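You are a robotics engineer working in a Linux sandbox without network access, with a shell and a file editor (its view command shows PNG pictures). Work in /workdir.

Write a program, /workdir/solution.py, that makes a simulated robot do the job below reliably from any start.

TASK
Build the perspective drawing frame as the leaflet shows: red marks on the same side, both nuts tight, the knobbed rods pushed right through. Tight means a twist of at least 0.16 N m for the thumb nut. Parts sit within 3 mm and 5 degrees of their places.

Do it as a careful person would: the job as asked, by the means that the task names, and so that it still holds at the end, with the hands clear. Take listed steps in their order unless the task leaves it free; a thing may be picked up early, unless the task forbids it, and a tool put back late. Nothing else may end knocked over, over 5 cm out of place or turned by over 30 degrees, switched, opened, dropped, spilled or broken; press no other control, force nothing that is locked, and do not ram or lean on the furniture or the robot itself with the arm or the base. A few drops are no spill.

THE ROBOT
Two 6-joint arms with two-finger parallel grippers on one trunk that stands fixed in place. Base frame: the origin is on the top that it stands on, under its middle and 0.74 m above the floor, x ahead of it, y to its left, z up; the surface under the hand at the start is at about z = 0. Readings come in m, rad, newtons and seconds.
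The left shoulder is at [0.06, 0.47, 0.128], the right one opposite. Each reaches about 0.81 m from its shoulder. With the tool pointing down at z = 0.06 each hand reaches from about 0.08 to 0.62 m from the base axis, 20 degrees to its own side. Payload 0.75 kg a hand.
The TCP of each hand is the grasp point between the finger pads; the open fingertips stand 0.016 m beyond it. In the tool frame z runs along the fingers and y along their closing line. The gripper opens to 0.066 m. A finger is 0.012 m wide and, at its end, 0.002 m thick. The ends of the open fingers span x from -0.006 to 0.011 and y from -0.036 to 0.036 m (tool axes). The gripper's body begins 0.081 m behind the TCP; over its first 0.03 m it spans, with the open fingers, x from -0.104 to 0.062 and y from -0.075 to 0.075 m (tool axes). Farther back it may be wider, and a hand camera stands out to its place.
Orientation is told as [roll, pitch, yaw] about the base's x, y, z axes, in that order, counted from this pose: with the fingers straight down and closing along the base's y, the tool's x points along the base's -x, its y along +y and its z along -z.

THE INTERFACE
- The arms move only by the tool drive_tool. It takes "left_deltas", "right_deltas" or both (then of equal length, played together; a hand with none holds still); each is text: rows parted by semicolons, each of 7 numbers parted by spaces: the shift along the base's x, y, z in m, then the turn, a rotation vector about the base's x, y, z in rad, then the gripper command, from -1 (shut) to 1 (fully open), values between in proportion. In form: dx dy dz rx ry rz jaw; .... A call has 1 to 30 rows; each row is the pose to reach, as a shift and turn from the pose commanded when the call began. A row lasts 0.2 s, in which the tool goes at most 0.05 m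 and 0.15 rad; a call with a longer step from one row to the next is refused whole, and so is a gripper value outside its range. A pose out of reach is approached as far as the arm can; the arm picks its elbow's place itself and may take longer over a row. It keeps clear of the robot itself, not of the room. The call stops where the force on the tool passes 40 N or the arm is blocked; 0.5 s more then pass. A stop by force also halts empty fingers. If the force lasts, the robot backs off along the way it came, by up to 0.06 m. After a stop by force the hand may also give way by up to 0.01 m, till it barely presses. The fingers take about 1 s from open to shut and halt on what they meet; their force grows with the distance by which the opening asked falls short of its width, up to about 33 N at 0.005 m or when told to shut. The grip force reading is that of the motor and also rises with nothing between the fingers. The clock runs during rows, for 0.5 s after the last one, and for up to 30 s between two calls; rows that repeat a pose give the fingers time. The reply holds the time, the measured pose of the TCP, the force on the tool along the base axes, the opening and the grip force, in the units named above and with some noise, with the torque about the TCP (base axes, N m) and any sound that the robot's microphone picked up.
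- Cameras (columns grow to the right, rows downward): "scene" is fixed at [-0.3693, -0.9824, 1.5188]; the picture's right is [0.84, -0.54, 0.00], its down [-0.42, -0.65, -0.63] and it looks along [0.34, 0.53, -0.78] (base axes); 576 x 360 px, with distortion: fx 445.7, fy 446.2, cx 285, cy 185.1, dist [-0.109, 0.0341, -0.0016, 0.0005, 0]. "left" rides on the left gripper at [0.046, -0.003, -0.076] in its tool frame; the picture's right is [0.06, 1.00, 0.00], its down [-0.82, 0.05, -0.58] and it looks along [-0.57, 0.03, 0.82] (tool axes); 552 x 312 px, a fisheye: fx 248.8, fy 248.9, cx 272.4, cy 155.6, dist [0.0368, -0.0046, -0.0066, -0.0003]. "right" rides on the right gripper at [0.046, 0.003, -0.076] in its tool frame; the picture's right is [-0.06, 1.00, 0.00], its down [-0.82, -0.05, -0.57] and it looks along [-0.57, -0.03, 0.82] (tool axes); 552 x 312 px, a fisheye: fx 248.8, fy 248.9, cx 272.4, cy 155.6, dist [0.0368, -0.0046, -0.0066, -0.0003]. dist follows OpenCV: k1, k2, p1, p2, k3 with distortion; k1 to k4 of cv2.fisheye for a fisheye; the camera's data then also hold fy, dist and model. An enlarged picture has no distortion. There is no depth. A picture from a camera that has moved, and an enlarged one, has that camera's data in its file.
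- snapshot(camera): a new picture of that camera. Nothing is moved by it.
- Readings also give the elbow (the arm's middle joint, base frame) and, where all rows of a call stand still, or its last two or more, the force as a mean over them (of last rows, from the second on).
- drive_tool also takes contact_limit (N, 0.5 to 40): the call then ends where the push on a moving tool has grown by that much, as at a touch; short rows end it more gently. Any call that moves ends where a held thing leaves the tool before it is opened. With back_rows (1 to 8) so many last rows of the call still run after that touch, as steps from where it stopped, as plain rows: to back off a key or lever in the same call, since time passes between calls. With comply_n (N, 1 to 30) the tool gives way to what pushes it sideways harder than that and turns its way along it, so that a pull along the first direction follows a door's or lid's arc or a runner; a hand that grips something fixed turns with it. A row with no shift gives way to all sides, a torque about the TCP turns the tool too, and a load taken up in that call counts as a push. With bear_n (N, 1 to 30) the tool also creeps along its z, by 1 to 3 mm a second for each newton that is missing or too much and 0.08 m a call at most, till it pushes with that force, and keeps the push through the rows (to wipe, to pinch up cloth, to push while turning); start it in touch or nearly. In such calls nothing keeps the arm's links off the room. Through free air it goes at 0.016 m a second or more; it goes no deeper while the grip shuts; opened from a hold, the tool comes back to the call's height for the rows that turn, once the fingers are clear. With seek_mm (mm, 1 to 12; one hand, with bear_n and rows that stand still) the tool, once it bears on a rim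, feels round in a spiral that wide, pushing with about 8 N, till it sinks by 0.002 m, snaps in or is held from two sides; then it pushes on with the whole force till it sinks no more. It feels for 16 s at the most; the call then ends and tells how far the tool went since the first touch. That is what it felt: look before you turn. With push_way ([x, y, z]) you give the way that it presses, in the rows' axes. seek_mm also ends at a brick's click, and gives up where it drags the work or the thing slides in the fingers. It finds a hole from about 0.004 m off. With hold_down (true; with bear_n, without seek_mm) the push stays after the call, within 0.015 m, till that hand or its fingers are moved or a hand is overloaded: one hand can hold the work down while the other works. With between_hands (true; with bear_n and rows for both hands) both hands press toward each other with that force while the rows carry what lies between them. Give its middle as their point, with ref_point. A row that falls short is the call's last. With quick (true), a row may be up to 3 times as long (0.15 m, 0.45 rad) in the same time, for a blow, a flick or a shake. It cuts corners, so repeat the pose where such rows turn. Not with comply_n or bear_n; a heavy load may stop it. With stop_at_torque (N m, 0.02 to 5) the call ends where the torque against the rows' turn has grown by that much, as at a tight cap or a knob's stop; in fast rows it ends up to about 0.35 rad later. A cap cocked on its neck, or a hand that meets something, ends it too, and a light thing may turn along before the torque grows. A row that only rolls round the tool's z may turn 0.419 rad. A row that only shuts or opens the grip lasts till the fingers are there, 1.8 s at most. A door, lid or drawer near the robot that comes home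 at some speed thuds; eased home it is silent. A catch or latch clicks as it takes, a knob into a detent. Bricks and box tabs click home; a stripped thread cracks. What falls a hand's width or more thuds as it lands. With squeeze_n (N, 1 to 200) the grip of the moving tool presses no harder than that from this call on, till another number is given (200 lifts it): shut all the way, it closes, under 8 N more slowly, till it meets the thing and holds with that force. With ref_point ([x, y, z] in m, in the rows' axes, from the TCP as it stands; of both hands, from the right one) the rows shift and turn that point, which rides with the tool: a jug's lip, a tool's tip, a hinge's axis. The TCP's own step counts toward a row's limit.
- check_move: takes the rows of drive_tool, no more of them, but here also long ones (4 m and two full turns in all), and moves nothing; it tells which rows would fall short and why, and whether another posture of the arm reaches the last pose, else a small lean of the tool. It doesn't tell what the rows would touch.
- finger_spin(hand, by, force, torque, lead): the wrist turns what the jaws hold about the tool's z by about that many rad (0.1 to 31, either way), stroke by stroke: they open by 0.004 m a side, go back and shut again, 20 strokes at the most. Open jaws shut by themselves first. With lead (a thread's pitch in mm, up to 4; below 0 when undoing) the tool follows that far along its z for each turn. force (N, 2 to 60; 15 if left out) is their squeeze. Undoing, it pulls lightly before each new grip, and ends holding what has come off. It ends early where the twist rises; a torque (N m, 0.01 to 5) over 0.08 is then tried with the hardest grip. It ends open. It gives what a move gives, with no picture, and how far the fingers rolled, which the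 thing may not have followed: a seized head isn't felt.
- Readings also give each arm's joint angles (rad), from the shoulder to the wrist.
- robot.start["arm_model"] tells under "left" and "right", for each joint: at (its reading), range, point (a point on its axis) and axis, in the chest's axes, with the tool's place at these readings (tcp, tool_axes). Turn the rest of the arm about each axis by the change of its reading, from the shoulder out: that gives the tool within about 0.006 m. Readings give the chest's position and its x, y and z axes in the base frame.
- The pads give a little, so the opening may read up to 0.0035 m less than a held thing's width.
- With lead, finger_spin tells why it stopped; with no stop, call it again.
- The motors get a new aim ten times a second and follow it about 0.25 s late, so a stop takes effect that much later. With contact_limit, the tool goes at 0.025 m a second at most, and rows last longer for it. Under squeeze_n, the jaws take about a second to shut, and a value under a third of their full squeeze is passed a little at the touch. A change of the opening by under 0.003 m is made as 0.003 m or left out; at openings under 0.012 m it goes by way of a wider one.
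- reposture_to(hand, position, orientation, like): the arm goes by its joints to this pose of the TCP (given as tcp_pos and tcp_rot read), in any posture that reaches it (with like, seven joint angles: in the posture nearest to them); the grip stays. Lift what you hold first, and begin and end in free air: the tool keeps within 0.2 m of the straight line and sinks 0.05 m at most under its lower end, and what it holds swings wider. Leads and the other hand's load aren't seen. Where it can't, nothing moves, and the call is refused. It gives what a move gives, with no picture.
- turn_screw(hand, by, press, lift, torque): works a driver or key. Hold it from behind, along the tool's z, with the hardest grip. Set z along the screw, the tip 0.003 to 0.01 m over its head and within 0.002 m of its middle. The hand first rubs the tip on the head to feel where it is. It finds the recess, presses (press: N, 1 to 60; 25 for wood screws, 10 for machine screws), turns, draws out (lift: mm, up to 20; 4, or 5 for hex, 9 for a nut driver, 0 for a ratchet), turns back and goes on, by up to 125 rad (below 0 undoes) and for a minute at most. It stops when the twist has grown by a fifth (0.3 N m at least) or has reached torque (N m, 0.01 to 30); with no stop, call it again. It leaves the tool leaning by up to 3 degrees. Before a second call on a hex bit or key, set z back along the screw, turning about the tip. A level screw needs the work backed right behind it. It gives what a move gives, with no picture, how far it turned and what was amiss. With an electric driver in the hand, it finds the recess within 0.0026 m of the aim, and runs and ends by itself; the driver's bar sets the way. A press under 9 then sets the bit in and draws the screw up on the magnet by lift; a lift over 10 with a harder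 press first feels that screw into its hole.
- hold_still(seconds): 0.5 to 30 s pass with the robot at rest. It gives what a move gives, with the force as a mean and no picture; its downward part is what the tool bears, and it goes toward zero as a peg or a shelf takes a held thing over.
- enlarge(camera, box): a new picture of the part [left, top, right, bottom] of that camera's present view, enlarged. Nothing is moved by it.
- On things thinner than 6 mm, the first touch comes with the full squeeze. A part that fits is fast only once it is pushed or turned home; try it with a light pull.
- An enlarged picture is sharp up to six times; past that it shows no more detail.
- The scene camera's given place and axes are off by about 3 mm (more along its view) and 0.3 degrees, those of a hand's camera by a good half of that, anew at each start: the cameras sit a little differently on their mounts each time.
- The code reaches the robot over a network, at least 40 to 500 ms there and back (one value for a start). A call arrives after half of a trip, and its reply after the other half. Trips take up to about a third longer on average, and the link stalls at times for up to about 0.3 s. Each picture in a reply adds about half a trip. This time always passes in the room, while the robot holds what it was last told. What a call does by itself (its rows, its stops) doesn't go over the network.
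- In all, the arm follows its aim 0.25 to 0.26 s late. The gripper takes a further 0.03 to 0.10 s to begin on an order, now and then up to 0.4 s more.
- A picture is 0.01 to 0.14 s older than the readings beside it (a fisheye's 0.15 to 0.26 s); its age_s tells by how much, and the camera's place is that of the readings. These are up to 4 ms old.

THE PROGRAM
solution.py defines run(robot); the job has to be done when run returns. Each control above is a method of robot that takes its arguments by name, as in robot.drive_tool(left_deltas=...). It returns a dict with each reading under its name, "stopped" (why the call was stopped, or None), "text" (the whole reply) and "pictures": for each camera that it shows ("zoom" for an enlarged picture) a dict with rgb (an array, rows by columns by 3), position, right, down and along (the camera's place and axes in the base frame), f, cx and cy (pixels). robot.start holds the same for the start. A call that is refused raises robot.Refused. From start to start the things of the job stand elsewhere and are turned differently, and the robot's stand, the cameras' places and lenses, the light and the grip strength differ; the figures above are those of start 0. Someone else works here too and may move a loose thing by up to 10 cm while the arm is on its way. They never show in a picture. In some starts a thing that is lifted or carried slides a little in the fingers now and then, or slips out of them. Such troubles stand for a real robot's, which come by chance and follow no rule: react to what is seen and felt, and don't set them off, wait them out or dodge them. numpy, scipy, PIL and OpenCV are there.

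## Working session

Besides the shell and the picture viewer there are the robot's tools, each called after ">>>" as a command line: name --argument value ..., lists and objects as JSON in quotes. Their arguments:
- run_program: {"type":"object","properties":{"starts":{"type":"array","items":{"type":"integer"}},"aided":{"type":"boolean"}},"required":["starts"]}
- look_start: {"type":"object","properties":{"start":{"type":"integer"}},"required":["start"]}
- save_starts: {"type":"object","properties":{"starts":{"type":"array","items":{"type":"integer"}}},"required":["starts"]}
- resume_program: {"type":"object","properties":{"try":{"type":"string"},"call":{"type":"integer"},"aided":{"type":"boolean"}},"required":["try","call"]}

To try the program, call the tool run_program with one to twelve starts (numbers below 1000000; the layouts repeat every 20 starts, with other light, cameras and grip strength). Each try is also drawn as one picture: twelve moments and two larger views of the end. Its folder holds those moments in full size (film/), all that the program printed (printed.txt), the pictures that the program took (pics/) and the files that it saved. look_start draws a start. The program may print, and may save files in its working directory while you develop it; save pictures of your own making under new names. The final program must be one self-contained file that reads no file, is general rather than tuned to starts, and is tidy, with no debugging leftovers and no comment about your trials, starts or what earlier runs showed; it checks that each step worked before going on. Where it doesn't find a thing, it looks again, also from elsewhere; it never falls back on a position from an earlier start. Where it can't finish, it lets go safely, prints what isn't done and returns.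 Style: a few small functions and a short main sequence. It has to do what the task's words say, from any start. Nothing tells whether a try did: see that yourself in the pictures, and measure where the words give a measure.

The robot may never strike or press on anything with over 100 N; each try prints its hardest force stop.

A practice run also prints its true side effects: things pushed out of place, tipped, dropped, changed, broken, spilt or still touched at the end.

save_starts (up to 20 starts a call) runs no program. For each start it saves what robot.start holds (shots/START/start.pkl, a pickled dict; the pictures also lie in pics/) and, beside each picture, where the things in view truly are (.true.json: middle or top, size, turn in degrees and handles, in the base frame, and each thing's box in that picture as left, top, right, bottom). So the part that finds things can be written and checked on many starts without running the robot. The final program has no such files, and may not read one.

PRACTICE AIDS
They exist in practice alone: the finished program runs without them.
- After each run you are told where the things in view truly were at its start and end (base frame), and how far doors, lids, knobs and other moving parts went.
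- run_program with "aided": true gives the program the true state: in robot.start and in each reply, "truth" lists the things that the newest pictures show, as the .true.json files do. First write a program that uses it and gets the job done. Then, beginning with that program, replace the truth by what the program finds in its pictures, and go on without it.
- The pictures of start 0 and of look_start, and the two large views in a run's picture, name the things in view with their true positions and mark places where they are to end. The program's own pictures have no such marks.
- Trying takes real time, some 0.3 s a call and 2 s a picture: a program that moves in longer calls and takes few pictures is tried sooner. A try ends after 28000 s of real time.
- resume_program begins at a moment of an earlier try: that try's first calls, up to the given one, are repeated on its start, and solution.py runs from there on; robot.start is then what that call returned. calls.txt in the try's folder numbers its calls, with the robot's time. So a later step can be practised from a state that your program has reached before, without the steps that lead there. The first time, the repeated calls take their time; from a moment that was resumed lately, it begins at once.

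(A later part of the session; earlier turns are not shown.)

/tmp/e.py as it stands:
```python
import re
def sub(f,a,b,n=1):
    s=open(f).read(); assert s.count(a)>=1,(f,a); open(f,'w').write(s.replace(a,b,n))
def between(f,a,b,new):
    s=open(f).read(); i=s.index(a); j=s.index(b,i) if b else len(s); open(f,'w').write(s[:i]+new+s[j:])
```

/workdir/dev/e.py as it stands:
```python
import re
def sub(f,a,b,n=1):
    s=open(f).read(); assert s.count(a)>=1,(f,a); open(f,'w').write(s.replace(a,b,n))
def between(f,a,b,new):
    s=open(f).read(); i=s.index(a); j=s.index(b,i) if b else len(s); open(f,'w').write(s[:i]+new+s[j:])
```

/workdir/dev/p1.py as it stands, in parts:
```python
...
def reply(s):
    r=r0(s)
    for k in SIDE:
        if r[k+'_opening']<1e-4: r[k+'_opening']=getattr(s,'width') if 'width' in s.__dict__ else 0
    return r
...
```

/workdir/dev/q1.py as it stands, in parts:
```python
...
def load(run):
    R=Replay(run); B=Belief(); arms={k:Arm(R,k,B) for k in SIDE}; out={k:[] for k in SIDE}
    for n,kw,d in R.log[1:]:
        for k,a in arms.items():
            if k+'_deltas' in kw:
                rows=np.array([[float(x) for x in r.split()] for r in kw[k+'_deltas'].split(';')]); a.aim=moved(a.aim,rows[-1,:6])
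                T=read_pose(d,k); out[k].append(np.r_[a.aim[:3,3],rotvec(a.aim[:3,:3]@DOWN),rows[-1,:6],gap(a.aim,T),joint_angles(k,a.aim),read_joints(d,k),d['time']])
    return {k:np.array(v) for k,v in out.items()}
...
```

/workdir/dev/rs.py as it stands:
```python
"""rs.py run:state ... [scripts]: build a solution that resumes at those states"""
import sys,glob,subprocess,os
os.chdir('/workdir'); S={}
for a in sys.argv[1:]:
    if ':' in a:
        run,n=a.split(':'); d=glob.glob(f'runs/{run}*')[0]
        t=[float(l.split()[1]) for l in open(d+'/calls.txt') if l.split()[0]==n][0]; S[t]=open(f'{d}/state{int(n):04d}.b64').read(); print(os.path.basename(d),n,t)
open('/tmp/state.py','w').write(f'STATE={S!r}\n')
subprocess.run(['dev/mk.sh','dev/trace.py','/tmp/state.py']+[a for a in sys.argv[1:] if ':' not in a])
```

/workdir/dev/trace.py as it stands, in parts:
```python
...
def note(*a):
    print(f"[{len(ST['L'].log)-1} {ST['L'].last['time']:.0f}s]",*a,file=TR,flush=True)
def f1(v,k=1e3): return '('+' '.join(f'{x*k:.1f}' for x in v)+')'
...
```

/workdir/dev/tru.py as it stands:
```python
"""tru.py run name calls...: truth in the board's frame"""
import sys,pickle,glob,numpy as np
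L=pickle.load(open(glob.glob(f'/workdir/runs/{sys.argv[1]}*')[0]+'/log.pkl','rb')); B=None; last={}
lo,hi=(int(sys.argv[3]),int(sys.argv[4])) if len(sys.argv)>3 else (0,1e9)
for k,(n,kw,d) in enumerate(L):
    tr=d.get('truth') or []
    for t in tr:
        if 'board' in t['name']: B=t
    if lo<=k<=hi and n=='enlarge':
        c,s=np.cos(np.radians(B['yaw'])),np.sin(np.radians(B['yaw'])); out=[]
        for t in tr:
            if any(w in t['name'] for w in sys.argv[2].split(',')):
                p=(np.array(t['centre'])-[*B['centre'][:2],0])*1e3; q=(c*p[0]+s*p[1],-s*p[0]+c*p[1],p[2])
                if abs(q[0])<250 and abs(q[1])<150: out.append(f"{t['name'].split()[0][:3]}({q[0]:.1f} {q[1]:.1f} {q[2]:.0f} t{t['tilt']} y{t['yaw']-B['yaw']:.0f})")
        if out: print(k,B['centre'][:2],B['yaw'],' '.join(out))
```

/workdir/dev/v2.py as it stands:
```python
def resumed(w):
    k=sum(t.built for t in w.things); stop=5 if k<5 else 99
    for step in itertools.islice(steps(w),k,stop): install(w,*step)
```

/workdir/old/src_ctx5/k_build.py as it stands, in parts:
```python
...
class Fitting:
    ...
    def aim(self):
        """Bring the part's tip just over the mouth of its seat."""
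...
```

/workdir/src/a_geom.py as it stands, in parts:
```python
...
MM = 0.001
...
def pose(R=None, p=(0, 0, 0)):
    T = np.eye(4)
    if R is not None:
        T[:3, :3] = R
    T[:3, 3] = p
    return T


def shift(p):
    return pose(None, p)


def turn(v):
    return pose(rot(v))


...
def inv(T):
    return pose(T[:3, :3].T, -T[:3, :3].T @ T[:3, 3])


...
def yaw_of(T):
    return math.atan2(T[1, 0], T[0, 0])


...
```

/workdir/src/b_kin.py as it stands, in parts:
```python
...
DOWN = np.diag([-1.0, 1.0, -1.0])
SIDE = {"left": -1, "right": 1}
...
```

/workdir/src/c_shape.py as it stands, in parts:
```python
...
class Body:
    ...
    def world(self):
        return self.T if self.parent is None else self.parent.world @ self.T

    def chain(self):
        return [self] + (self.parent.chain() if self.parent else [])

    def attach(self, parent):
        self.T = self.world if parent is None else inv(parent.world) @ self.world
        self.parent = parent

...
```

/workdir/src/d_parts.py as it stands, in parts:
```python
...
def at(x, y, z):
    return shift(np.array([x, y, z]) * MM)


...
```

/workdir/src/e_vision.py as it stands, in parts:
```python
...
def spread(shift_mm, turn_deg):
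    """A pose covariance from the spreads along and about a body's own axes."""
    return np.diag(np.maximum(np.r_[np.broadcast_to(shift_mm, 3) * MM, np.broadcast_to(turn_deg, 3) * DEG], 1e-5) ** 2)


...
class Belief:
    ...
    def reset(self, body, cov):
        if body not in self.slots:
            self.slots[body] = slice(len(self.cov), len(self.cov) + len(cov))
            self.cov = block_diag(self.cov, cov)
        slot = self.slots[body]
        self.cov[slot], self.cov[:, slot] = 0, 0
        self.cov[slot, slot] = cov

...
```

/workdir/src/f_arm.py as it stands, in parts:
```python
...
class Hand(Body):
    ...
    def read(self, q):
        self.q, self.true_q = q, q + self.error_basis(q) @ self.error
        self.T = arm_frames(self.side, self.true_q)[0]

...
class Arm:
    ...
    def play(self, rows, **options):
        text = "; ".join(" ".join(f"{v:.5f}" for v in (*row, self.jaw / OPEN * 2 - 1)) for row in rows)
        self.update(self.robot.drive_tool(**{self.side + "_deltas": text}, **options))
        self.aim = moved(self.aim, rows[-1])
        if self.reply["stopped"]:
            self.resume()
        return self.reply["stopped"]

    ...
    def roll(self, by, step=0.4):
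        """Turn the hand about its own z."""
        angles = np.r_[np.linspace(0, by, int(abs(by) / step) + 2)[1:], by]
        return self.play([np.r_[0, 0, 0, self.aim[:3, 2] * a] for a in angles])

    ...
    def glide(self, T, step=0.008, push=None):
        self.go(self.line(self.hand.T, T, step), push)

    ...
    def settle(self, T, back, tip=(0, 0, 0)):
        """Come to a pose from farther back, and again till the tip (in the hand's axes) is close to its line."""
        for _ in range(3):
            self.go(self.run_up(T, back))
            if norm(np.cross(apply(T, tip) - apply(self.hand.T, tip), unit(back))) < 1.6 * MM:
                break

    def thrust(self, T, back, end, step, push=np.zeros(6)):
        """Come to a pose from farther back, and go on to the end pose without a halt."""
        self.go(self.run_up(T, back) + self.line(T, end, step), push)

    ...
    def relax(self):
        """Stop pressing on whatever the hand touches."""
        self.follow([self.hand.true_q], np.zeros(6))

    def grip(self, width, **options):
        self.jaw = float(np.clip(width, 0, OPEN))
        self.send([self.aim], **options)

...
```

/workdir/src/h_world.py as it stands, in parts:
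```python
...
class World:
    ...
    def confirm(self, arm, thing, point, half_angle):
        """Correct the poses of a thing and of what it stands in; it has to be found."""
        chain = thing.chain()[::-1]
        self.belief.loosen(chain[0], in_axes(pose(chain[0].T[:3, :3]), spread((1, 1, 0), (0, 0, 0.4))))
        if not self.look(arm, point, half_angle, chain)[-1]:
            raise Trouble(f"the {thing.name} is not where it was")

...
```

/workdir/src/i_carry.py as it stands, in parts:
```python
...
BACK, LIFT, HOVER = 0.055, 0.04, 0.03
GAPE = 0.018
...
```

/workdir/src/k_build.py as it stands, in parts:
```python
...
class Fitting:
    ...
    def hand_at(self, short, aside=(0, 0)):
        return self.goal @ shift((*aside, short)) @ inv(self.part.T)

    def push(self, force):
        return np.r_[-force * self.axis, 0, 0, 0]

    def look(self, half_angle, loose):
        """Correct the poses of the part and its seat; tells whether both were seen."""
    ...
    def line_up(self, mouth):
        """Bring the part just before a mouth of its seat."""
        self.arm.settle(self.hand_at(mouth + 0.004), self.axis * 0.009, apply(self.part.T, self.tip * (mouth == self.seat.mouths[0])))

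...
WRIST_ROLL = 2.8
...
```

```bash
cd /workdir; grep -v "fit@\|   [lr] n" runs/021_start11/trace.txt | cut -c1-200
```

```text
[1 419s] install ===== nut
[1 419s] fetch nut (466.7 -167.6 10.8) yaw 36.5 z (0.0 0.0 1.0) by right tilt 0 w 24 cost 2.1 cpu 1
[9 440s] fetch -> opening 21.1
[13 452s] look -> True off (1.4 1.3 36.5)(-0.6 1.2 -0.0)
[16 460s] line_up -> (0.3 0.3 12.4)
[17 460s] look -> True off (0.3 0.6 12.2)(0.1 0.2 -0.3)
[18 462s] line_up -> (-0.4 0.5 13.4)
[19 462s] look -> True off (-0.7 0.7 13.7)(-0.2 -0.1 -0.1)
[20 466s] peck nut (-0.5 -0.1 2.4)
[21 467s] stroke 0 (-0.2 0.2 6.0) op 0.0217 11.5 tw -0.07862369861043508
[22 471s]    after (0.2 1.3 5.2) op 0.0217 tw -0.08213408010933672 lag 0.018450661445541083 None None (0.9 0.8 -2.9)
[26 476s]    nut at (0.1 0.1 5.0)
[29 482s] stroke 1 (-0.6 -0.3 4.8) op 0.0221 8.5 tw -0.029917443121398886
[30 486s]    after (-0.9 -0.5 3.4) op 0.0217 tw -0.07969646430465402 lag 0.021217363165348502 None None (1.4 3.1 2.1)
[34 492s]    nut at (-0.1 0.0 3.5)
[37 498s] stroke 2 (-0.3 -0.2 3.5) op 0.0217 9.8 tw -0.030395724618737827
[38 502s]    after (-0.5 -0.3 2.6) op 0.0217 tw -0.07041390550589574 lag 0.018667180579515552 None None (0.6 1.9 -0.8)
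[42 507s]    nut at (-0.0 -0.0 2.6)
[45 514s] stroke 3 (-0.3 -0.6 2.4) op 0.022 8.5 tw -0.019810777366345105
[46 517s]    after (0.2 -0.2 1.6) op 0.0217 tw -0.0697202162624821 lag 0.018168854709876392 None None (1.9 2.9 0.8)
[50 523s]    nut at (0.0 0.1 1.5)
[54 532s] stroke 4 (-0.7 -0.5 1.4) op 0.0218 9.8 tw 0.029657442848828354
[55 536s]    after (-0.7 -0.4 0.2) op 0.0217 tw -0.0514350396465837 lag 0.02271184015306238 None None (2.0 2.8 1.1)
[59 541s]    nut at (0.0 0.0 -0.0)
[62 548s] stroke 5 (-0.1 0.0 -0.2) op 0.0221 8.4 tw -0.020134224206740683
[63 552s]    after (0.4 0.7 -1.1) op 0.0217 tw -0.07061141643734843 lag 0.01797967750699314 None None (0.6 0.3 0.4)
[67 558s]    nut at (-0.0 -0.0 -1.0)
[70 564s] stroke 6 (-0.5 -0.3 -1.2) op 0.0223 8.6 tw 0.010225392894426283
[71 568s]    after (1.4 -2.6 -1.6) op 0.0204 tw -0.15016907942670304 lag 0.019256954208637822 None None (1.3 2.3 0.6)
[75 574s]    nut at (-0.0 0.0 -1.6)
[78 580s] stroke 7 (-0.0 -0.2 -1.6) op 0.0218 7.7 tw -0.02976353879180743
[79 583s]    after (-5.8 12.6 3.3) op 0.0 tw -0.00024131440039372486 lag 0.007209293539951728 stopped in row 8 (right hand): the held thing left the tool; the commanded pose is now the measured one No
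[82 586s] install -> done
[83 587s] install ===== nut
[83 587s] fetch nut (416.1 -54.0 10.8) yaw -1.1 z (-0.0 0.0 1.0) by left tilt 15 w 24 cost 5.0 cpu 10
[92 616s] fetch -> opening 21.4
[93 619s] put_down (170.0 25.4 25.0)
[101 637s] fetch nut (170.2 26.0 35.8) yaw 67.5 z (0.0 0.0 1.0) by left tilt 0 w 24 cost 2.4 cpu 12
[107 652s] fetch -> opening 22.8
[111 665s] look -> True off (-1.1 -2.0 41.9)(-1.1 -1.4 0.1)
[112 668s] line_up -> (0.0 0.3 13.2)
[113 668s] look -> True off (-0.2 0.5 13.1)(-0.1 -0.6 0.1)
[114 671s] line_up -> (0.8 0.8 13.2)
[115 671s] look -> True off (1.1 0.8 13.6)(-0.2 -0.5 0.0)
[116 675s] peck nut (-0.0 -0.7 6.0)
[117 676s] stroke 0 (-0.4 -0.6 7.5) op 0.0232 11.0 tw -0.009461036170979046
[118 680s]    after (0.1 -2.0 4.4) op 0.0232 tw -0.05042428181612638 lag 0.004755000025948419 None None (0.7 -0.8 6.6)
[122 685s]    nut at (0.1 0.0 4.6)
[125 692s] stroke 1 (0.5 0.0 4.5) op 0.0232 9.1 tw -0.06919582499990766
[126 695s]    after (-0.8 1.0 3.4) op 0.0231 tw -0.039943914171116306 lag 0.005176274396230696 None None (1.5 -1.5 2.2)
[130 701s]    nut at (0.0 0.1 3.6)
[133 707s] stroke 2 (-0.3 -0.1 3.6) op 0.0227 8.8 tw 0.029913621773052602
[134 711s]    after (-1.0 0.5 2.7) op 0.0225 tw -0.0999227848112294 lag 0.0064229728688181 None None (0.6 -0.9 2.9)
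[138 716s]    nut at (-0.0 0.0 2.7)
[141 723s] stroke 3 (0.5 0.2 2.5) op 0.0218 8.7 tw 0.01959658829125735
[142 726s]    after (-1.0 -0.8 1.6) op 0.0218 tw -0.09030178254581872 lag 0.008910031664802087 None None (0.4 0.0 2.6)
[146 732s]    nut at (0.1 0.0 1.6)
[149 738s] stroke 4 (0.5 -0.1 1.5) op 0.0218 7.7 tw -0.020963232890326054
[150 742s]    after (-0.5 0.4 0.6) op 0.0218 tw -0.09018753085113708 lag 0.005010599045654818 None None (0.3 -2.0 2.5)
[154 748s]    nut at (-0.0 0.0 0.7)
[157 754s] stroke 5 (0.1 -0.0 0.5) op 0.0221 8.7 tw -7.974661594282037e-05
[158 758s]    after (-1.2 0.4 -0.6) op 0.0217 tw -0.1205495133727375 lag 0.004178694509134218 None None (0.8 0.1 0.4)
[162 764s]    nut at (-0.0 0.0 -0.5)
[165 770s] stroke 6 (1.1 -0.3 -0.5) op 0.022 8.9 tw 0.029448212521943958
[166 774s]    after (0.3 0.2 -2.1) op 0.0218 tw -0.04006436505284938 lag 0.0020412783851253558 None None (1.4 -1.0 3.4)
[170 779s]    nut at (0.1 0.0 -2.1)
[173 785s] stroke 7 (0.5 0.0 -2.4) op 0.022 8.5 tw 0.010331309062982744
[174 789s]    after (2.0 -0.1 -4.7) op 0.0192 tw -0.22074373002420183 lag 0.008998877049616993 None None (2.0 -4.8 1.1)
[178 795s]    nut at (0.0 -0.2 -4.8)
[181 801s] stroke 8 (0.2 -0.0 -5.6) op 0.0234 9.0 tw 0.009037175205245464
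[182 804s]    after (-9.4 13.1 -6.2) op 0.0 tw -0.010189487017795446 lag 0.0010839239820530921 stopped in row 9 (left hand): the held thing left the tool; the commanded pose is now the measured one No
[185 808s] install -> done
[186 809s] install ===== knobbed rod
[186 809s] TROUBLE in install no way is found to bring a knobbed rod to its seat
[186 809s] cpu 33.800965058
```

View /workdir/runs/021_start11/film.png

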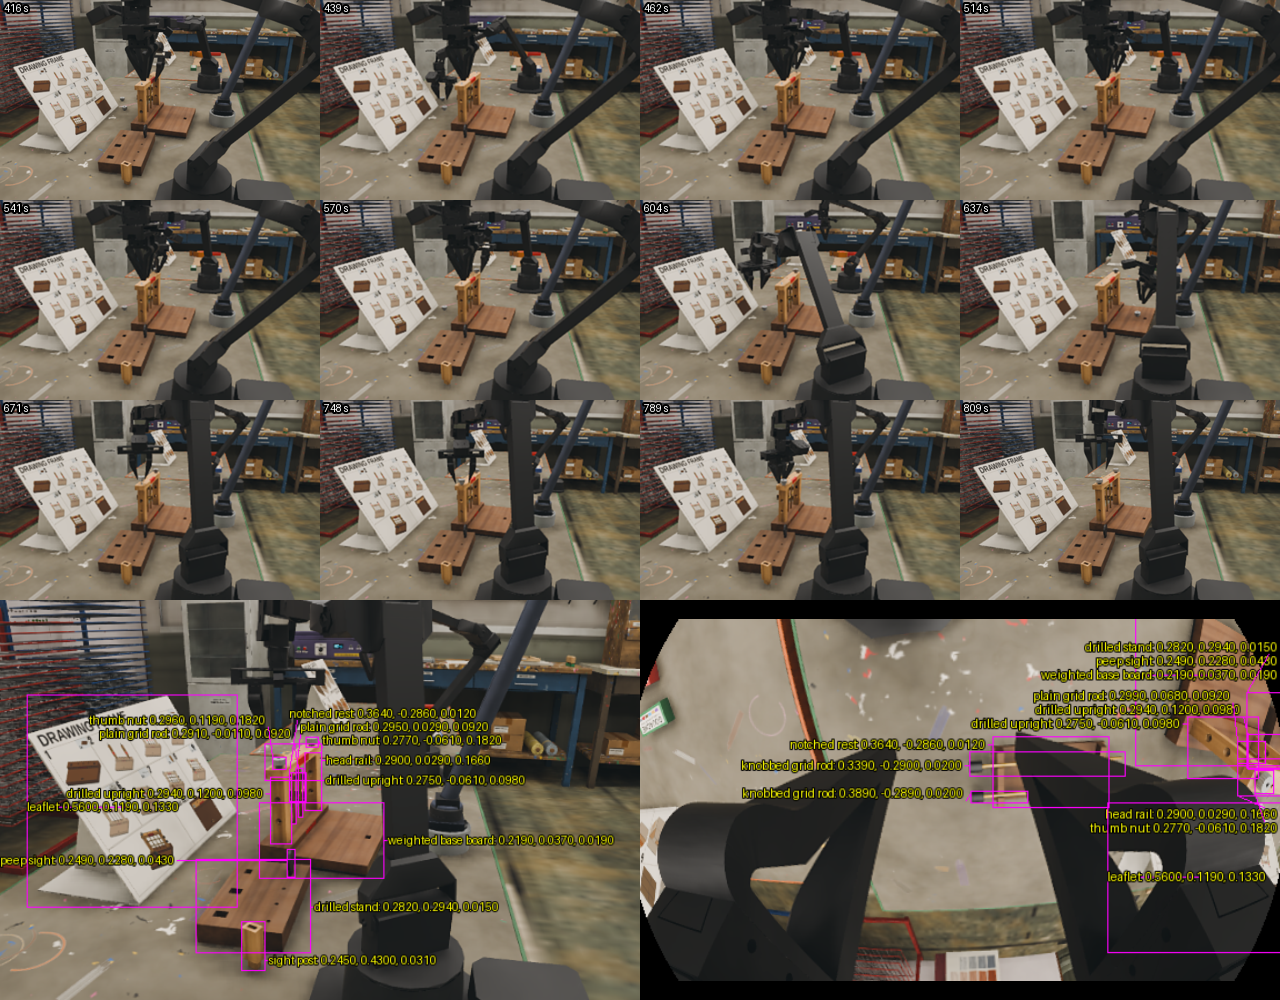

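```bash
cd /workdir; grep -l finger_spin runs/*/calls.txt; python3 - <<'E'
import pickle,glob
for f in sorted(glob.glob('/workdir/runs/*/log.pkl')):
    try: L=pickle.load(open(f,'rb'))
    except Exception as e: continue
    for k,e in enumerate(L):
        if e[0]=='finger_spin': print(f,k,e[1],'\n   ',e[2]['text'][:600].replace('\n',' | '))
E
python3 - <<'E'
import pickle
L=pickle.load(open('/workdir/runs/021_start11/log.pkl','rb'))
print(L[71][2]['text']); print(L[71][2].keys()); print(L[71][2].get('truth'))
E
python3 dev/tru.py 021 nut,upright,rail 20 190 | cut -c1-260 | tail -22
```

```text
runs/014_start10/calls.txt
/workdir/runs/014_start10/log.pkl 310 {'hand': 'right', 'by': 31, 'force': 15, 'torque': 0.25, 'lead': 1.0} 
    time: 696.2 | left_tcp_pos: [0.1927, 0.4274, 0.2912] | left_tcp_rot: [0.023, -0.047, 0.043] | left_force: [-0.3, 0.3, 0.1] | left_mean force: [0.12, -0.08, 0.2] | left_torque: [-0.02, -0.01, 0.02] | left_opening: 0.0217 | left_grasp_force: 0.0 | left_joint angles: [0.365, -0.714, 0.0, 1.955, -0.04, 1.866, 0.396] | left_elbow: [-0.081, 0.524, 0.3942] | right_tcp_pos: [0.2812, -0.0371, 0.203] | right_tcp_rot: [-0.012, -0.007, -1.635] | right_force: [-0.7, -2.8, -1.9] | right_mean force: [-2.13, -4.41, -2.04] | right_torque: [-0.06, 0.01, 0.05] | right_opening: 0.0343 | right_grasp_force: 0.1 | right_joint angles: [1.094, 0.475, 
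/workdir/runs/014_start10/log.pkl 311 {'hand': 'right', 'by': 31, 'force': 15, 'torque': 0.25, 'lead': 1.0} 
    time: 759.3 | left_tcp_pos: [0.1927, 0.4274, 0.2912] | left_tcp_rot: [0.022, -0.047, 0.042] | left_force: [-0.6, 0.5, 0.9] | left_mean force: [-0.03, 0.15, 0.08] | left_torque: [0.04, 0.02, 0.0] | left_opening: 0.0217 | left_grasp_force: 0.1 | left_joint angles: [0.365, -0.714, 0.0, 1.955, -0.04, 1.866, 0.396] | left_elbow: [-0.081, 0.524, 0.3942] | right_tcp_pos: [0.2843, -0.042, 0.2036] | right_tcp_rot: [-0.023, 0.003, -1.423] | right_force: [-0.3, -0.6, -1.5] | right_mean force: [-0.16, -1.09, -1.07] | right_torque: [0.02, -0.01, 0.06] | right_opening: 0.0343 | right_grasp_force: 0.0 | right_joint angles: [1.08, 0.463, 0.0,
/workdir/runs/014_start10/log.pkl 312 {'hand': 'right', 'by': 31, 'force': 15, 'torque': 0.25, 'lead': 1.0} 
    time: 828.5 | left_tcp_pos: [0.1927, 0.4274, 0.2912] | left_tcp_rot: [0.022, -0.047, 0.042] | left_force: [-0.3, -0.9, -0.7] | left_mean force: [0.13, 0.04, 0.14] | left_torque: [0.02, 0.02, -0.01] | left_opening: 0.0217 | left_grasp_force: 0.0 | left_joint angles: [0.365, -0.714, 0.0, 1.955, -0.04, 1.866, 0.396] | left_elbow: [-0.081, 0.524, 0.3942] | right_tcp_pos: [0.2845, -0.0393, 0.1932] | right_tcp_rot: [-0.021, -0.002, -1.726] | right_force: [2.6, 3.5, -0.2] | right_mean force: [1.59, 3.41, -0.47] | right_torque: [0.06, -0.03, 0.04] | right_opening: 0.0661 | right_grasp_force: 0.1 | right_joint angles: [1.082, 0.468, 0.
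/workdir/runs/014_start10/log.pkl 337 {'hand': 'left', 'by': 31, 'force': 15, 'torque': 0.25, 'lead': 1.0} 
    time: 955.6 | left_tcp_pos: [0.2732, 0.1392, 0.1897] | left_tcp_rot: [-0.053, -0.047, 2.203] | left_force: [0.5, -2.1, 1.3] | left_mean force: [0.9, -1.84, 1.11] | left_torque: [0.06, -0.03, 0.07] | left_opening: 0.0661 | left_grasp_force: 0.1 | left_joint angles: [1.021, 0.154, 0.0, 1.504, -0.047, 1.534, -3.058] | left_elbow: [0.1149, 0.381, 0.4151] | right_tcp_pos: [0.1993, -0.4158, 0.2825] | right_tcp_rot: [0.063, -0.04, -0.042] | right_force: [0.4, -0.4, -0.2] | right_mean force: [0.03, 0.01, 0.13] | right_torque: [-0.02, 0.01, -0.02] | right_opening: 0.0392 | right_grasp_force: 0.0 | right_joint angles: [0.311, -0.707, 0.
/workdir/runs/014_start10/log.pkl 338 {'hand': 'left', 'by': 31, 'force': 15, 'torque': 0.25, 'lead': 1.0} 
    time: 1029.8 | left_tcp_pos: [0.2711, 0.1381, 0.19] | left_tcp_rot: [-0.056, -0.063, 2.197] | left_force: [-0.9, 0.6, 0.2] | left_mean force: [0.03, -0.05, 0.72] | left_torque: [-0.04, -0.07, 0.06] | left_opening: 0.0655 | left_grasp_force: 0.1 | left_joint angles: [1.03, 0.164, 0.0, 1.492, -0.051, 1.552, -3.056] | left_elbow: [0.1149, 0.3781, 0.414] | right_tcp_pos: [0.1992, -0.4159, 0.2825] | right_tcp_rot: [0.063, -0.04, -0.042] | right_force: [0.0, 0.7, 0.9] | right_mean force: [0.04, 0.0, -0.06] | right_torque: [0.01, -0.01, -0.02] | right_opening: 0.0392 | right_grasp_force: 0.0 | right_joint angles: [0.311, -0.709, 0.0,
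/workdir/runs/014_start10/log.pkl 339 {'hand': 'left', 'by': 31, 'force': 15, 'torque': 0.25, 'lead': 1.0} 
    time: 1099.2 | left_tcp_pos: [0.268, 0.1501, 0.1852] | left_tcp_rot: [-0.121, -0.085, 2.59] | left_force: [-1.8, 4.0, 2.6] | left_mean force: [-1.79, 3.95, 2.69] | left_torque: [-0.02, 0.04, 0.03] | left_opening: 0.0 | left_grasp_force: 26.1 | left_joint angles: [1.03, 0.169, 0.0, 1.506, -0.068, 1.599, -2.667] | left_elbow: [0.1159, 0.377, 0.4141] | right_tcp_pos: [0.1992, -0.4159, 0.2825] | right_tcp_rot: [0.063, -0.04, -0.042] | right_force: [-0.1, 0.9, -0.1] | right_mean force: [-0.03, -0.05, 0.18] | right_torque: [0.02, -0.01, -0.02] | right_opening: 0.0392 | right_grasp_force: 0.0 | right_joint angles: [0.311, -0.709, 0.0
time: 567.9
left_tcp_pos: [0.1976, 0.4181, 0.2879]
left_tcp_rot: [-0.019, -0.007, -0.033]
left_force: [-0.1, 0.1, -0.6]
left_torque: [0.01, -0.03, 0.01]
left_opening: 0.0217
left_grasp_force: 0.1
left_joint angles: [0.339, -0.677, 0.0, 1.948, 0.017, 1.861, 0.309]
left_elbow: [-0.074, 0.517, 0.399]
right_tcp_pos: [0.2706, -0.0618, 0.1986]
right_tcp_rot: [-0.073, 0.037, -1.735]
right_force: [1.3, 2.3, 0.6]
right_torque: [-0.02, -0.01, 0.15]
right_opening: 0.0204
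right_grasp_force: 8.2
right_joint angles: [1.058, 0.344, 0.0, 1.203, 0.082, 1.585, 2.793]
right_elbow: [0.1371, -0.333, 0.39]
right joints allow a turn about the tool's z of: [0.175, -5.76]
chest position: [-0.0002, 0.0001, 0.1279]
chest axes: [[1.0, 0.0, 0.0], [0.0, 1.0, 0.0], [0.0, 0.0, 1.0]]
dict_keys(['stopped', 'text', 'time', 'left_tcp_pos', 'left_tcp_rot', 'left_force', 'left_torque', 'left_opening', 'left_grasp_force', 'left_joint angles', 'left_elbow', 'right_tcp_pos', 'right_tcp_rot', 'right_force', 'right_torque', 'right_opening', 'right_grasp_force', 'right_joint angles', 'right_elbow', "right joints allow a turn about the tool's z of", 'chest position', 'chest axes', 'truth', 'pictures'])
[{'name': 'weighted base board', 'centre': [0.215, 0.038, 0.019], 'size': [0.24, 0.2, 0.037], 'yaw': -94.0, 'tilt': 0, 'foot_top_z': [0.0, 0.037]}, {'name': 'drilled upright', 'centre': [0.272, -0.06, 0.098], 'size': [0.022, 0.026, 0.168], 'yaw': -95.0, 'tilt': 3, 'foot_top_z': [0.013, 0.183]}, {'name': 'drilled upright', 'centre': [0.283, 0.121, 0.098], 'size': [0.022, 0.026, 0.168], 'yaw': -94.0, 'tilt': 3, 'foot_top_z': [0.013, 0.183]}, {'name': 'plain grid rod', 'centre': [0.285, -0.01, 0.092], 'size': [0.005, 0.005, 0.158], 'yaw': 152.0, 'tilt': 3, 'foot_top_z': [0.013, 0.171]}, {'name': 'plain grid rod', 'centre': [0.288, 0.03, 0.092], 'size': [0.005, 0.005, 0.158], 'yaw': 18.0, 'tilt': 3, 'foot_top_z': [0.013, 0.171]}, {'name': 'plain grid rod', 'centre': [0.29, 0.07, 0.092], 'size': [0.005, 0.005, 0.158], 'yaw': -97.0, 'tilt': 3, 'foot_top_z': [0.013, 0.171]}, {'name': 'sight post', 'centre': [0.245, 0.43, 0.031], 'size': [0.022, 0.016, 0.061], 'yaw': 161.0, 'tilt': 0, 'foot_top_z': [0.0, 0.061]}, {'name': 'peep sight', 'centre': [0.249, 0.228, 0.043], 'size': [0.036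, 0.005, 0.058], 'yaw': -88.0, 'tilt': 0, 'foot_top_z': [0.014, 0.072]}, {'name': 'knobbed grid rod', 'centre': [0.339, -0.29, 0.02], 'size': [0.015, 0.015, 0.23], 'yaw': -179.0, 'tilt': 90, 'foot_top_z': [0.013, 0.028]}, {'name': 'knobbed grid rod', 'centre': [0.389, -0.289, 0.02], 'size': [0.015, 0.015, 0.23], 'yaw': -179.0, 'tilt': 90, 'foot_top_z': [0.013, 0.028]}, {'name': 'head rail', 'centre': [0.279, 0.027, 0.17], 'size': [0.216, 0.034, 0.016], 'yaw': -93.0, 'tilt': 3, 'foot_top_z': [0.156, 0.183]}, {'name': 'thumb nut', 'centre': [0.418, -0.053, 0.009], 'size': [0.024, 0.024, 0.017], 'yaw': 118.0, 'tilt': 0, 'foot_top_z': [0.0, 0.017]}, {'name': 'thumb nut', 'centre': [0.27, -0.064, 0.182], 'size': [0.024, 0.024, 0.017], 'yaw': -32.0, 'tilt': 3, 'foot_top_z': [0.173, 0.191]}, {'name': 'drilled stand', 'centre': [0.282, 0.294, 0.015], 'size': [0.2, 0.12, 0.03], 'yaw': -88.0, 'tilt': 0, 'foot_top_z': [0.0, 0.03]}, {'name': 'notched rest', 'centre': [0.364, -0.286, 0.012], 'size': [0.17, 0.09, 0.023], 'yaw': -88.0, 'tilt': 0, 'foot_top_z': [0.0, 0.023]}, {'name': 'leaflet', 'centre': [0.56, 0.119, 0.133], 'size': [0.42, 0.193, 0.265], 'yaw': -91.0, 'tilt': 0, 'foot_top_z': [0.0, 0.265]}]
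50 [0.215, 0.038] -94.0 dri(90.7 65.5 97 t0 y-2) dri(-90.7 64.8 97 t0 y0) hea(0.2 69.2 165 t0 y0) thu(90.7 65.5 184 t0 y239)
59 [0.215, 0.038] -94.0 dri(90.7 65.5 97 t0 y-2) dri(-90.7 64.8 97 t0 y0) hea(1.2 69.3 165 t0 y0) thu(90.7 65.5 183 t0 y-76)
67 [0.215, 0.038] -94.0 dri(90.7 65.5 97 t0 y-2) dri(-90.7 64.8 97 t0 y0) hea(0.2 69.2 165 t0 y0) thu(90.7 65.5 182 t0 y-31)
75 [0.215, 0.038] -94.0 dri(90.7 65.5 97 t0 y-2) dri(-90.7 64.8 97 t0 y0) hea(0.2 69.2 165 t0 y0) thu(90.7 65.5 182 t0 y60)
82 [0.215, 0.038] -94.0 dri(90.6 66.5 98 t1 y-1) dri(-90.7 64.8 97 t0 y0) hea(0.1 70.2 165 t1 y1) thu(90.4 68.5 182 t1 y59)
87 [0.215, 0.038] -94.0 dri(90.6 66.5 98 t1 y-1) dri(-90.7 64.8 97 t0 y0) hea(0.1 70.2 165 t1 y1) thu(90.4 68.5 182 t1 y59)
90 [0.215, 0.038] -94.0 dri(90.6 66.5 98 t1 y-1) dri(-90.7 64.8 97 t0 y0) hea(0.1 70.2 165 t1 y1) thu(90.4 68.5 182 t1 y59)
96 [0.215, 0.038] -94.0 dri(90.6 66.5 98 t1 y-1) dri(-90.7 64.8 97 t0 y0) hea(0.1 70.2 165 t1 y1) thu(12.9 -41.2 69 t1 y272) thu(90.4 68.5 182 t1 y59)
103 [0.215, 0.038] -94.0 dri(90.6 66.5 97 t1 y-1) dri(-90.7 64.8 97 t0 y0) hea(0.1 70.2 165 t1 y1) thu(13.0 -42.2 34 t0 y272) thu(90.5 67.5 182 t1 y59)
105 [0.215, 0.038] -94.0 dri(90.6 66.5 97 t1 y-1) dri(-90.7 64.8 97 t0 y0) hea(0.1 70.2 165 t1 y1) thu(13.0 -42.2 34 t0 y272) thu(90.5 67.5 182 t1 y59)
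111 [0.215, 0.038] -94.0 dri(90.6 66.5 97 t1 y-1) dri(-90.7 64.8 97 t0 y0) hea(0.2 69.2 165 t1 y1) thu(-92.6 62.7 223 t1 y151) thu(90.5 67.5 182 t1 y59)
113 [0.215, 0.038] -94.0 dri(90.6 66.5 97 t1 y-1) dri(-90.7 64.8 97 t0 y0) hea(0.2 69.2 165 t1 y1) thu(-92.7 64.7 194 t1 y151) thu(90.5 67.5 182 t1 y59)
115 [0.215, 0.038] -94.0 dri(90.6 66.5 97 t1 y-1) dri(-90.7 64.8 97 t0 y0) hea(0.2 69.2 165 t1 y1) thu(-91.8 65.8 194 t1 y151) thu(90.5 67.5 182 t1 y59)
122 [0.215, 0.038] -94.0 dri(90.7 65.5 97 t0 y-2) dri(-90.7 64.8 97 t0 y0) hea(0.2 68.2 165 t0 y0) thu(-90.7 64.8 187 t0 y192) thu(90.7 65.5 181 t0 y59)
130 [0.215, 0.038] -94.0 dri(90.7 65.5 97 t0 y-2) dri(-90.7 64.8 97 t0 y-2) hea(0.2 69.2 165 t0 y0) thu(-90.7 64.8 187 t0 y231) thu(90.7 65.5 181 t0 y59)
138 [0.215, 0.038] -94.0 dri(90.7 65.5 97 t0 y-2) dri(-90.7 64.8 97 t0 y-3) hea(0.2 69.2 165 t0 y0) thu(-90.7 64.8 186 t0 y269) thu(90.7 65.5 181 t0 y59)
146 [0.215, 0.038] -94.0 dri(90.7 65.5 97 t0 y-2) dri(-90.7 64.8 97 t0 y-2) hea(0.2 69.2 165 t0 y0) thu(-89.7 64.9 185 t0 y-51) thu(90.7 65.5 181 t0 y59)
154 [0.215, 0.038] -94.0 dri(90.7 65.5 97 t0 y-2) dri(-90.7 64.8 97 t0 y-2) hea(0.2 69.2 165 t0 y0) thu(-90.7 64.8 184 t0 y-8) thu(90.7 65.5 181 t0 y59)
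162 [0.215, 0.038] -94.0 dri(90.7 65.5 97 t0 y-2) dri(-90.7 64.8 97 t0 y-2) hea(0.2 69.2 165 t0 y0) thu(-90.7 64.8 183 t0 y36) thu(90.7 65.5 181 t0 y59)
170 [0.215, 0.038] -94.0 dri(90.7 65.5 97 t0 y-2) dri(-90.7 64.8 97 t0 y-2) hea(0.2 68.2 165 t0 y0) thu(-89.7 64.9 182 t0 y82) thu(90.7 65.5 181 t0 y59)
178 [0.215, 0.038] -94.0 dri(90.7 64.5 98 t1 y-2) dri(-90.7 63.8 98 t1 y-2) hea(0.4 66.2 166 t1 y0) thu(-90.5 61.8 182 t1 y203) thu(89.9 62.4 182 t1 y59)
185 [0.219, 0.037] -96.0 dri(91.6 65.9 98 t1 y-2) dri(-90.4 65.9 98 t1 y-2) hea(0.5 71.4 166 t1 y0) thu(-89.6 68.0 182 t1 y197) thu(91.4 67.9 182 t1 y59)
```

```bash
cd /workdir; python3 - <<'E'
exec(open('/workdir/dev/e.py').read())
between('src/f_arm.py','    def roll(','    def droop','''    def roll(self, by, step=0.4, **options):
        """Turn the hand about its own z. Returns why it stopped, if it did."""
        angles = np.r_[np.linspace(0, by, int(abs(by) / step) + 2)[1:], by]
        return self.play([np.r_[0, 0, 0, self.aim[:3, 2] * a] for a in angles], **options)

    @property
    def twist(self):
        """The torque with which the hand turns about its z, the wrist's friction included."""
        return -float(self.hand.T[:3, 2] @ self.reply[self.side + "_torque"])

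''')
between('src/k_build.py','WRIST_ROLL = 2.8','def best_carry','''WRIST_ROLL, PITCH, LIGHT_GRIP, FULL_GRIP = 2.8, 1 * MM, 12, 200
TIGHT, WRIST_FRICTION = 0.16, 0.1


def set_on_stud(fitting):
    mouth = fitting.seat.mouths[0]
    for half_angle in (0.6, 0.3):
        fitting.line_up(mouth)
        fitting.look(half_angle, 0.1)
    fitting.arm.thrust(fitting.hand_at(mouth + 0.003), fitting.axis * 0.009, fitting.hand_at(mouth - 0.005), 0.002)


def leave_nut(fitting, height):
    arm, nut = fitting.arm, fitting.part
    arm.relax()
    arm.grip(0.024 + GAPE)
    nut.T, nut.parent, arm.held = fitting.seat.pose @ shift(Z * height), fitting.seat.parent, None
    fitting.world.belief.reset(nut, spread((0.3, 0.3, 1), (0.5, 0.5, 0)))


def grip_nut(fitting, squeeze):
    """Roll the wrist back and take a new grip on the nut, which is on its stud."""
    arm, nut = fitting.arm, fitting.part
    arm.roll(-WRIST_ROLL - SIDE[arm.side] * arm.hand.q[5])
    fitting.world.confirm(arm, nut, nut.middle, 0.4)
    arm.settle(nut.world @ at(0, 0, 20) @ turn(Z * (yaw_of(inv(nut.world) @ arm.hand.T) - math.pi)) @ pose(DOWN), fitting.axis * 0.009)
    arm.grip(0, squeeze_n=squeeze)
    nut.attach(arm.hand)
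    arm.held = nut
    arm.glide(shift(-Z * PITCH) @ arm.hand.T, push=fitting.push(1))


def screw_on(fitting):
    arm, nut, height = fitting.arm, fitting.part, 7 * MM
    set_on_stud(fitting)
    arm.grip(0, squeeze_n=LIGHT_GRIP)
    for stroke in range(12):
        first = arm.hand.q[5]
        note('stroke', stroke, f1(fitting.off), 'op', arm.opening, arm.reply[arm.side + '_grasp_force'], 'tw', arm.twist)
        stopped = arm.roll(WRIST_ROLL - SIDE[arm.side] * first, 0.25, stop_at_torque=0.05)
        note('   after', f1(fitting.off), 'op', arm.opening, 'tw', arm.twist, 'turned', arm.hand.q[5] - first, stopped, arm.reply.get('sound'), f1(arm.force, 1))
        height = max(height - abs(arm.hand.q[5] - first) / (2 * math.pi) * PITCH, 0)
        leave_nut(fitting, height)
        if stopped:
            grip_nut(fitting, FULL_GRIP)
            first = arm.hand.q[5]
            stopped = arm.roll(1.0, 0.04, stop_at_torque=0.2)
            note('   tight', f1(fitting.off), 'op', arm.opening, arm.reply[arm.side + '_grasp_force'], 'tw', arm.twist, 'turned', arm.hand.q[5] - first, stopped, arm.reply.get('sound'), f1(arm.force, 1))
            if stopped:
                for k in range(14):
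                    arm.roll(0.015)
                    note('      more', f1(fitting.off), 'op', arm.opening, 'tw %.2f' % arm.twist, 'turned %.3f' % (arm.hand.q[5] - first), arm.reply['stopped'], arm.reply.get('sound'), f1(arm.force, 1))
                leave_nut(fitting, 0)
                break
            leave_nut(fitting, height)
        grip_nut(fitting, LIGHT_GRIP)
    arm.grip(0.024 + GAPE, squeeze_n=FULL_GRIP)
    arm.glide(arm.hand.T @ shift(-Z * BACK))
    fitting.world.look(arm, nut.middle, 0.3, nut.chain()[::-1])
    return True


''')
E
python3 dev/rs.py 017_start11:186 dev/v2.py
```

```text
017_start11 186 418.6
```

>>> resume_program --try "017_start11" --call 186 --aided true

```text
start 11: the program ran to its end; ended at 1210 s after 345 calls; force stops 0; side effects: none; picture: runs/022_start11/film.png
truly, at the start (base frame, m): weighted base board middle [0.238, 0.032, 0.019], turned -104.0 degrees; drilled upright middle [0.316, 0.365, 0.09], turned -89.0 degrees; drilled upright middle [0.318, 0.3, 0.09], turned -89.0 degrees; plain grid rod middle [0.244, 0.366, 0.085], turned -89.0 degrees; plain grid rod middle [0.245, 0.321, 0.085], turned -89.0 degrees; plain grid rod middle [0.246, 0.276, 0.085], turned -89.0 degrees; sight post middle [0.245, 0.43, 0.031], turned 161.0 degrees; peep sight middle [0.249, 0.228, 0.043], turned -89.0 degrees; knobbed grid rod middle [0.339, -0.29, 0.02], turned -179.0 degrees; knobbed grid rod middle [0.389, -0.289, 0.02], turned -179.0 degrees; head rail middle [0.189, -0.325, 0.008], turned 104.0 degrees; thumb nut middle [0.418, -0.053, 0.009], turned 118.0 degrees; thumb nut middle [0.469, -0.167, 0.009], turned -167.0 degrees; drilled stand middle [0.283, 0.294, 0.015], turned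 -89.0 degrees; leaflet middle [0.56, 0.119, 0.133], turned -91.0 degrees; notched rest middle [0.364, -0.286, 0.012], turned -88.0 degrees
truly, at the end (base frame, m): weighted base board middle [0.216, 0.039, 0.019], turned -94.0 degrees; drilled upright middle [0.275, -0.056, 0.097], turned -95.0 degrees; drilled upright middle [0.286, 0.126, 0.097], turned -96.0 degrees; plain grid rod middle [0.288, -0.006, 0.092], turned 152.0 degrees; plain grid rod middle [0.291, 0.034, 0.092], turned 19.0 degrees; plain grid rod middle [0.293, 0.074, 0.092], turned -96.0 degrees; sight post middle [0.141, 0.044, 0.042], turned 86.0 degrees; peep sight middle [0.14, 0.044, 0.085], turned -93.0 degrees; knobbed grid rod middle [0.28, 0.03, 0.076], turned 176.0 degrees; knobbed grid rod middle [0.28, 0.025, 0.116], turned -4.0 degrees; head rail middle [0.284, 0.034, 0.165], turned -93.0 degrees; thumb nut middle [0.286, 0.126, 0.181], turned -81.0 degrees; thumb nut middle [0.275, -0.056, 0.181], turned -46.0 degrees; drilled stand middle [0.282, 0.295, 0.015], turned -88.0 degrees; notched rest middle [0.362, -0.286, 0.012], turned -89.0 degrees; leaflet middle [0.56, 0.119, 0.133], turned -91.0 degrees
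```

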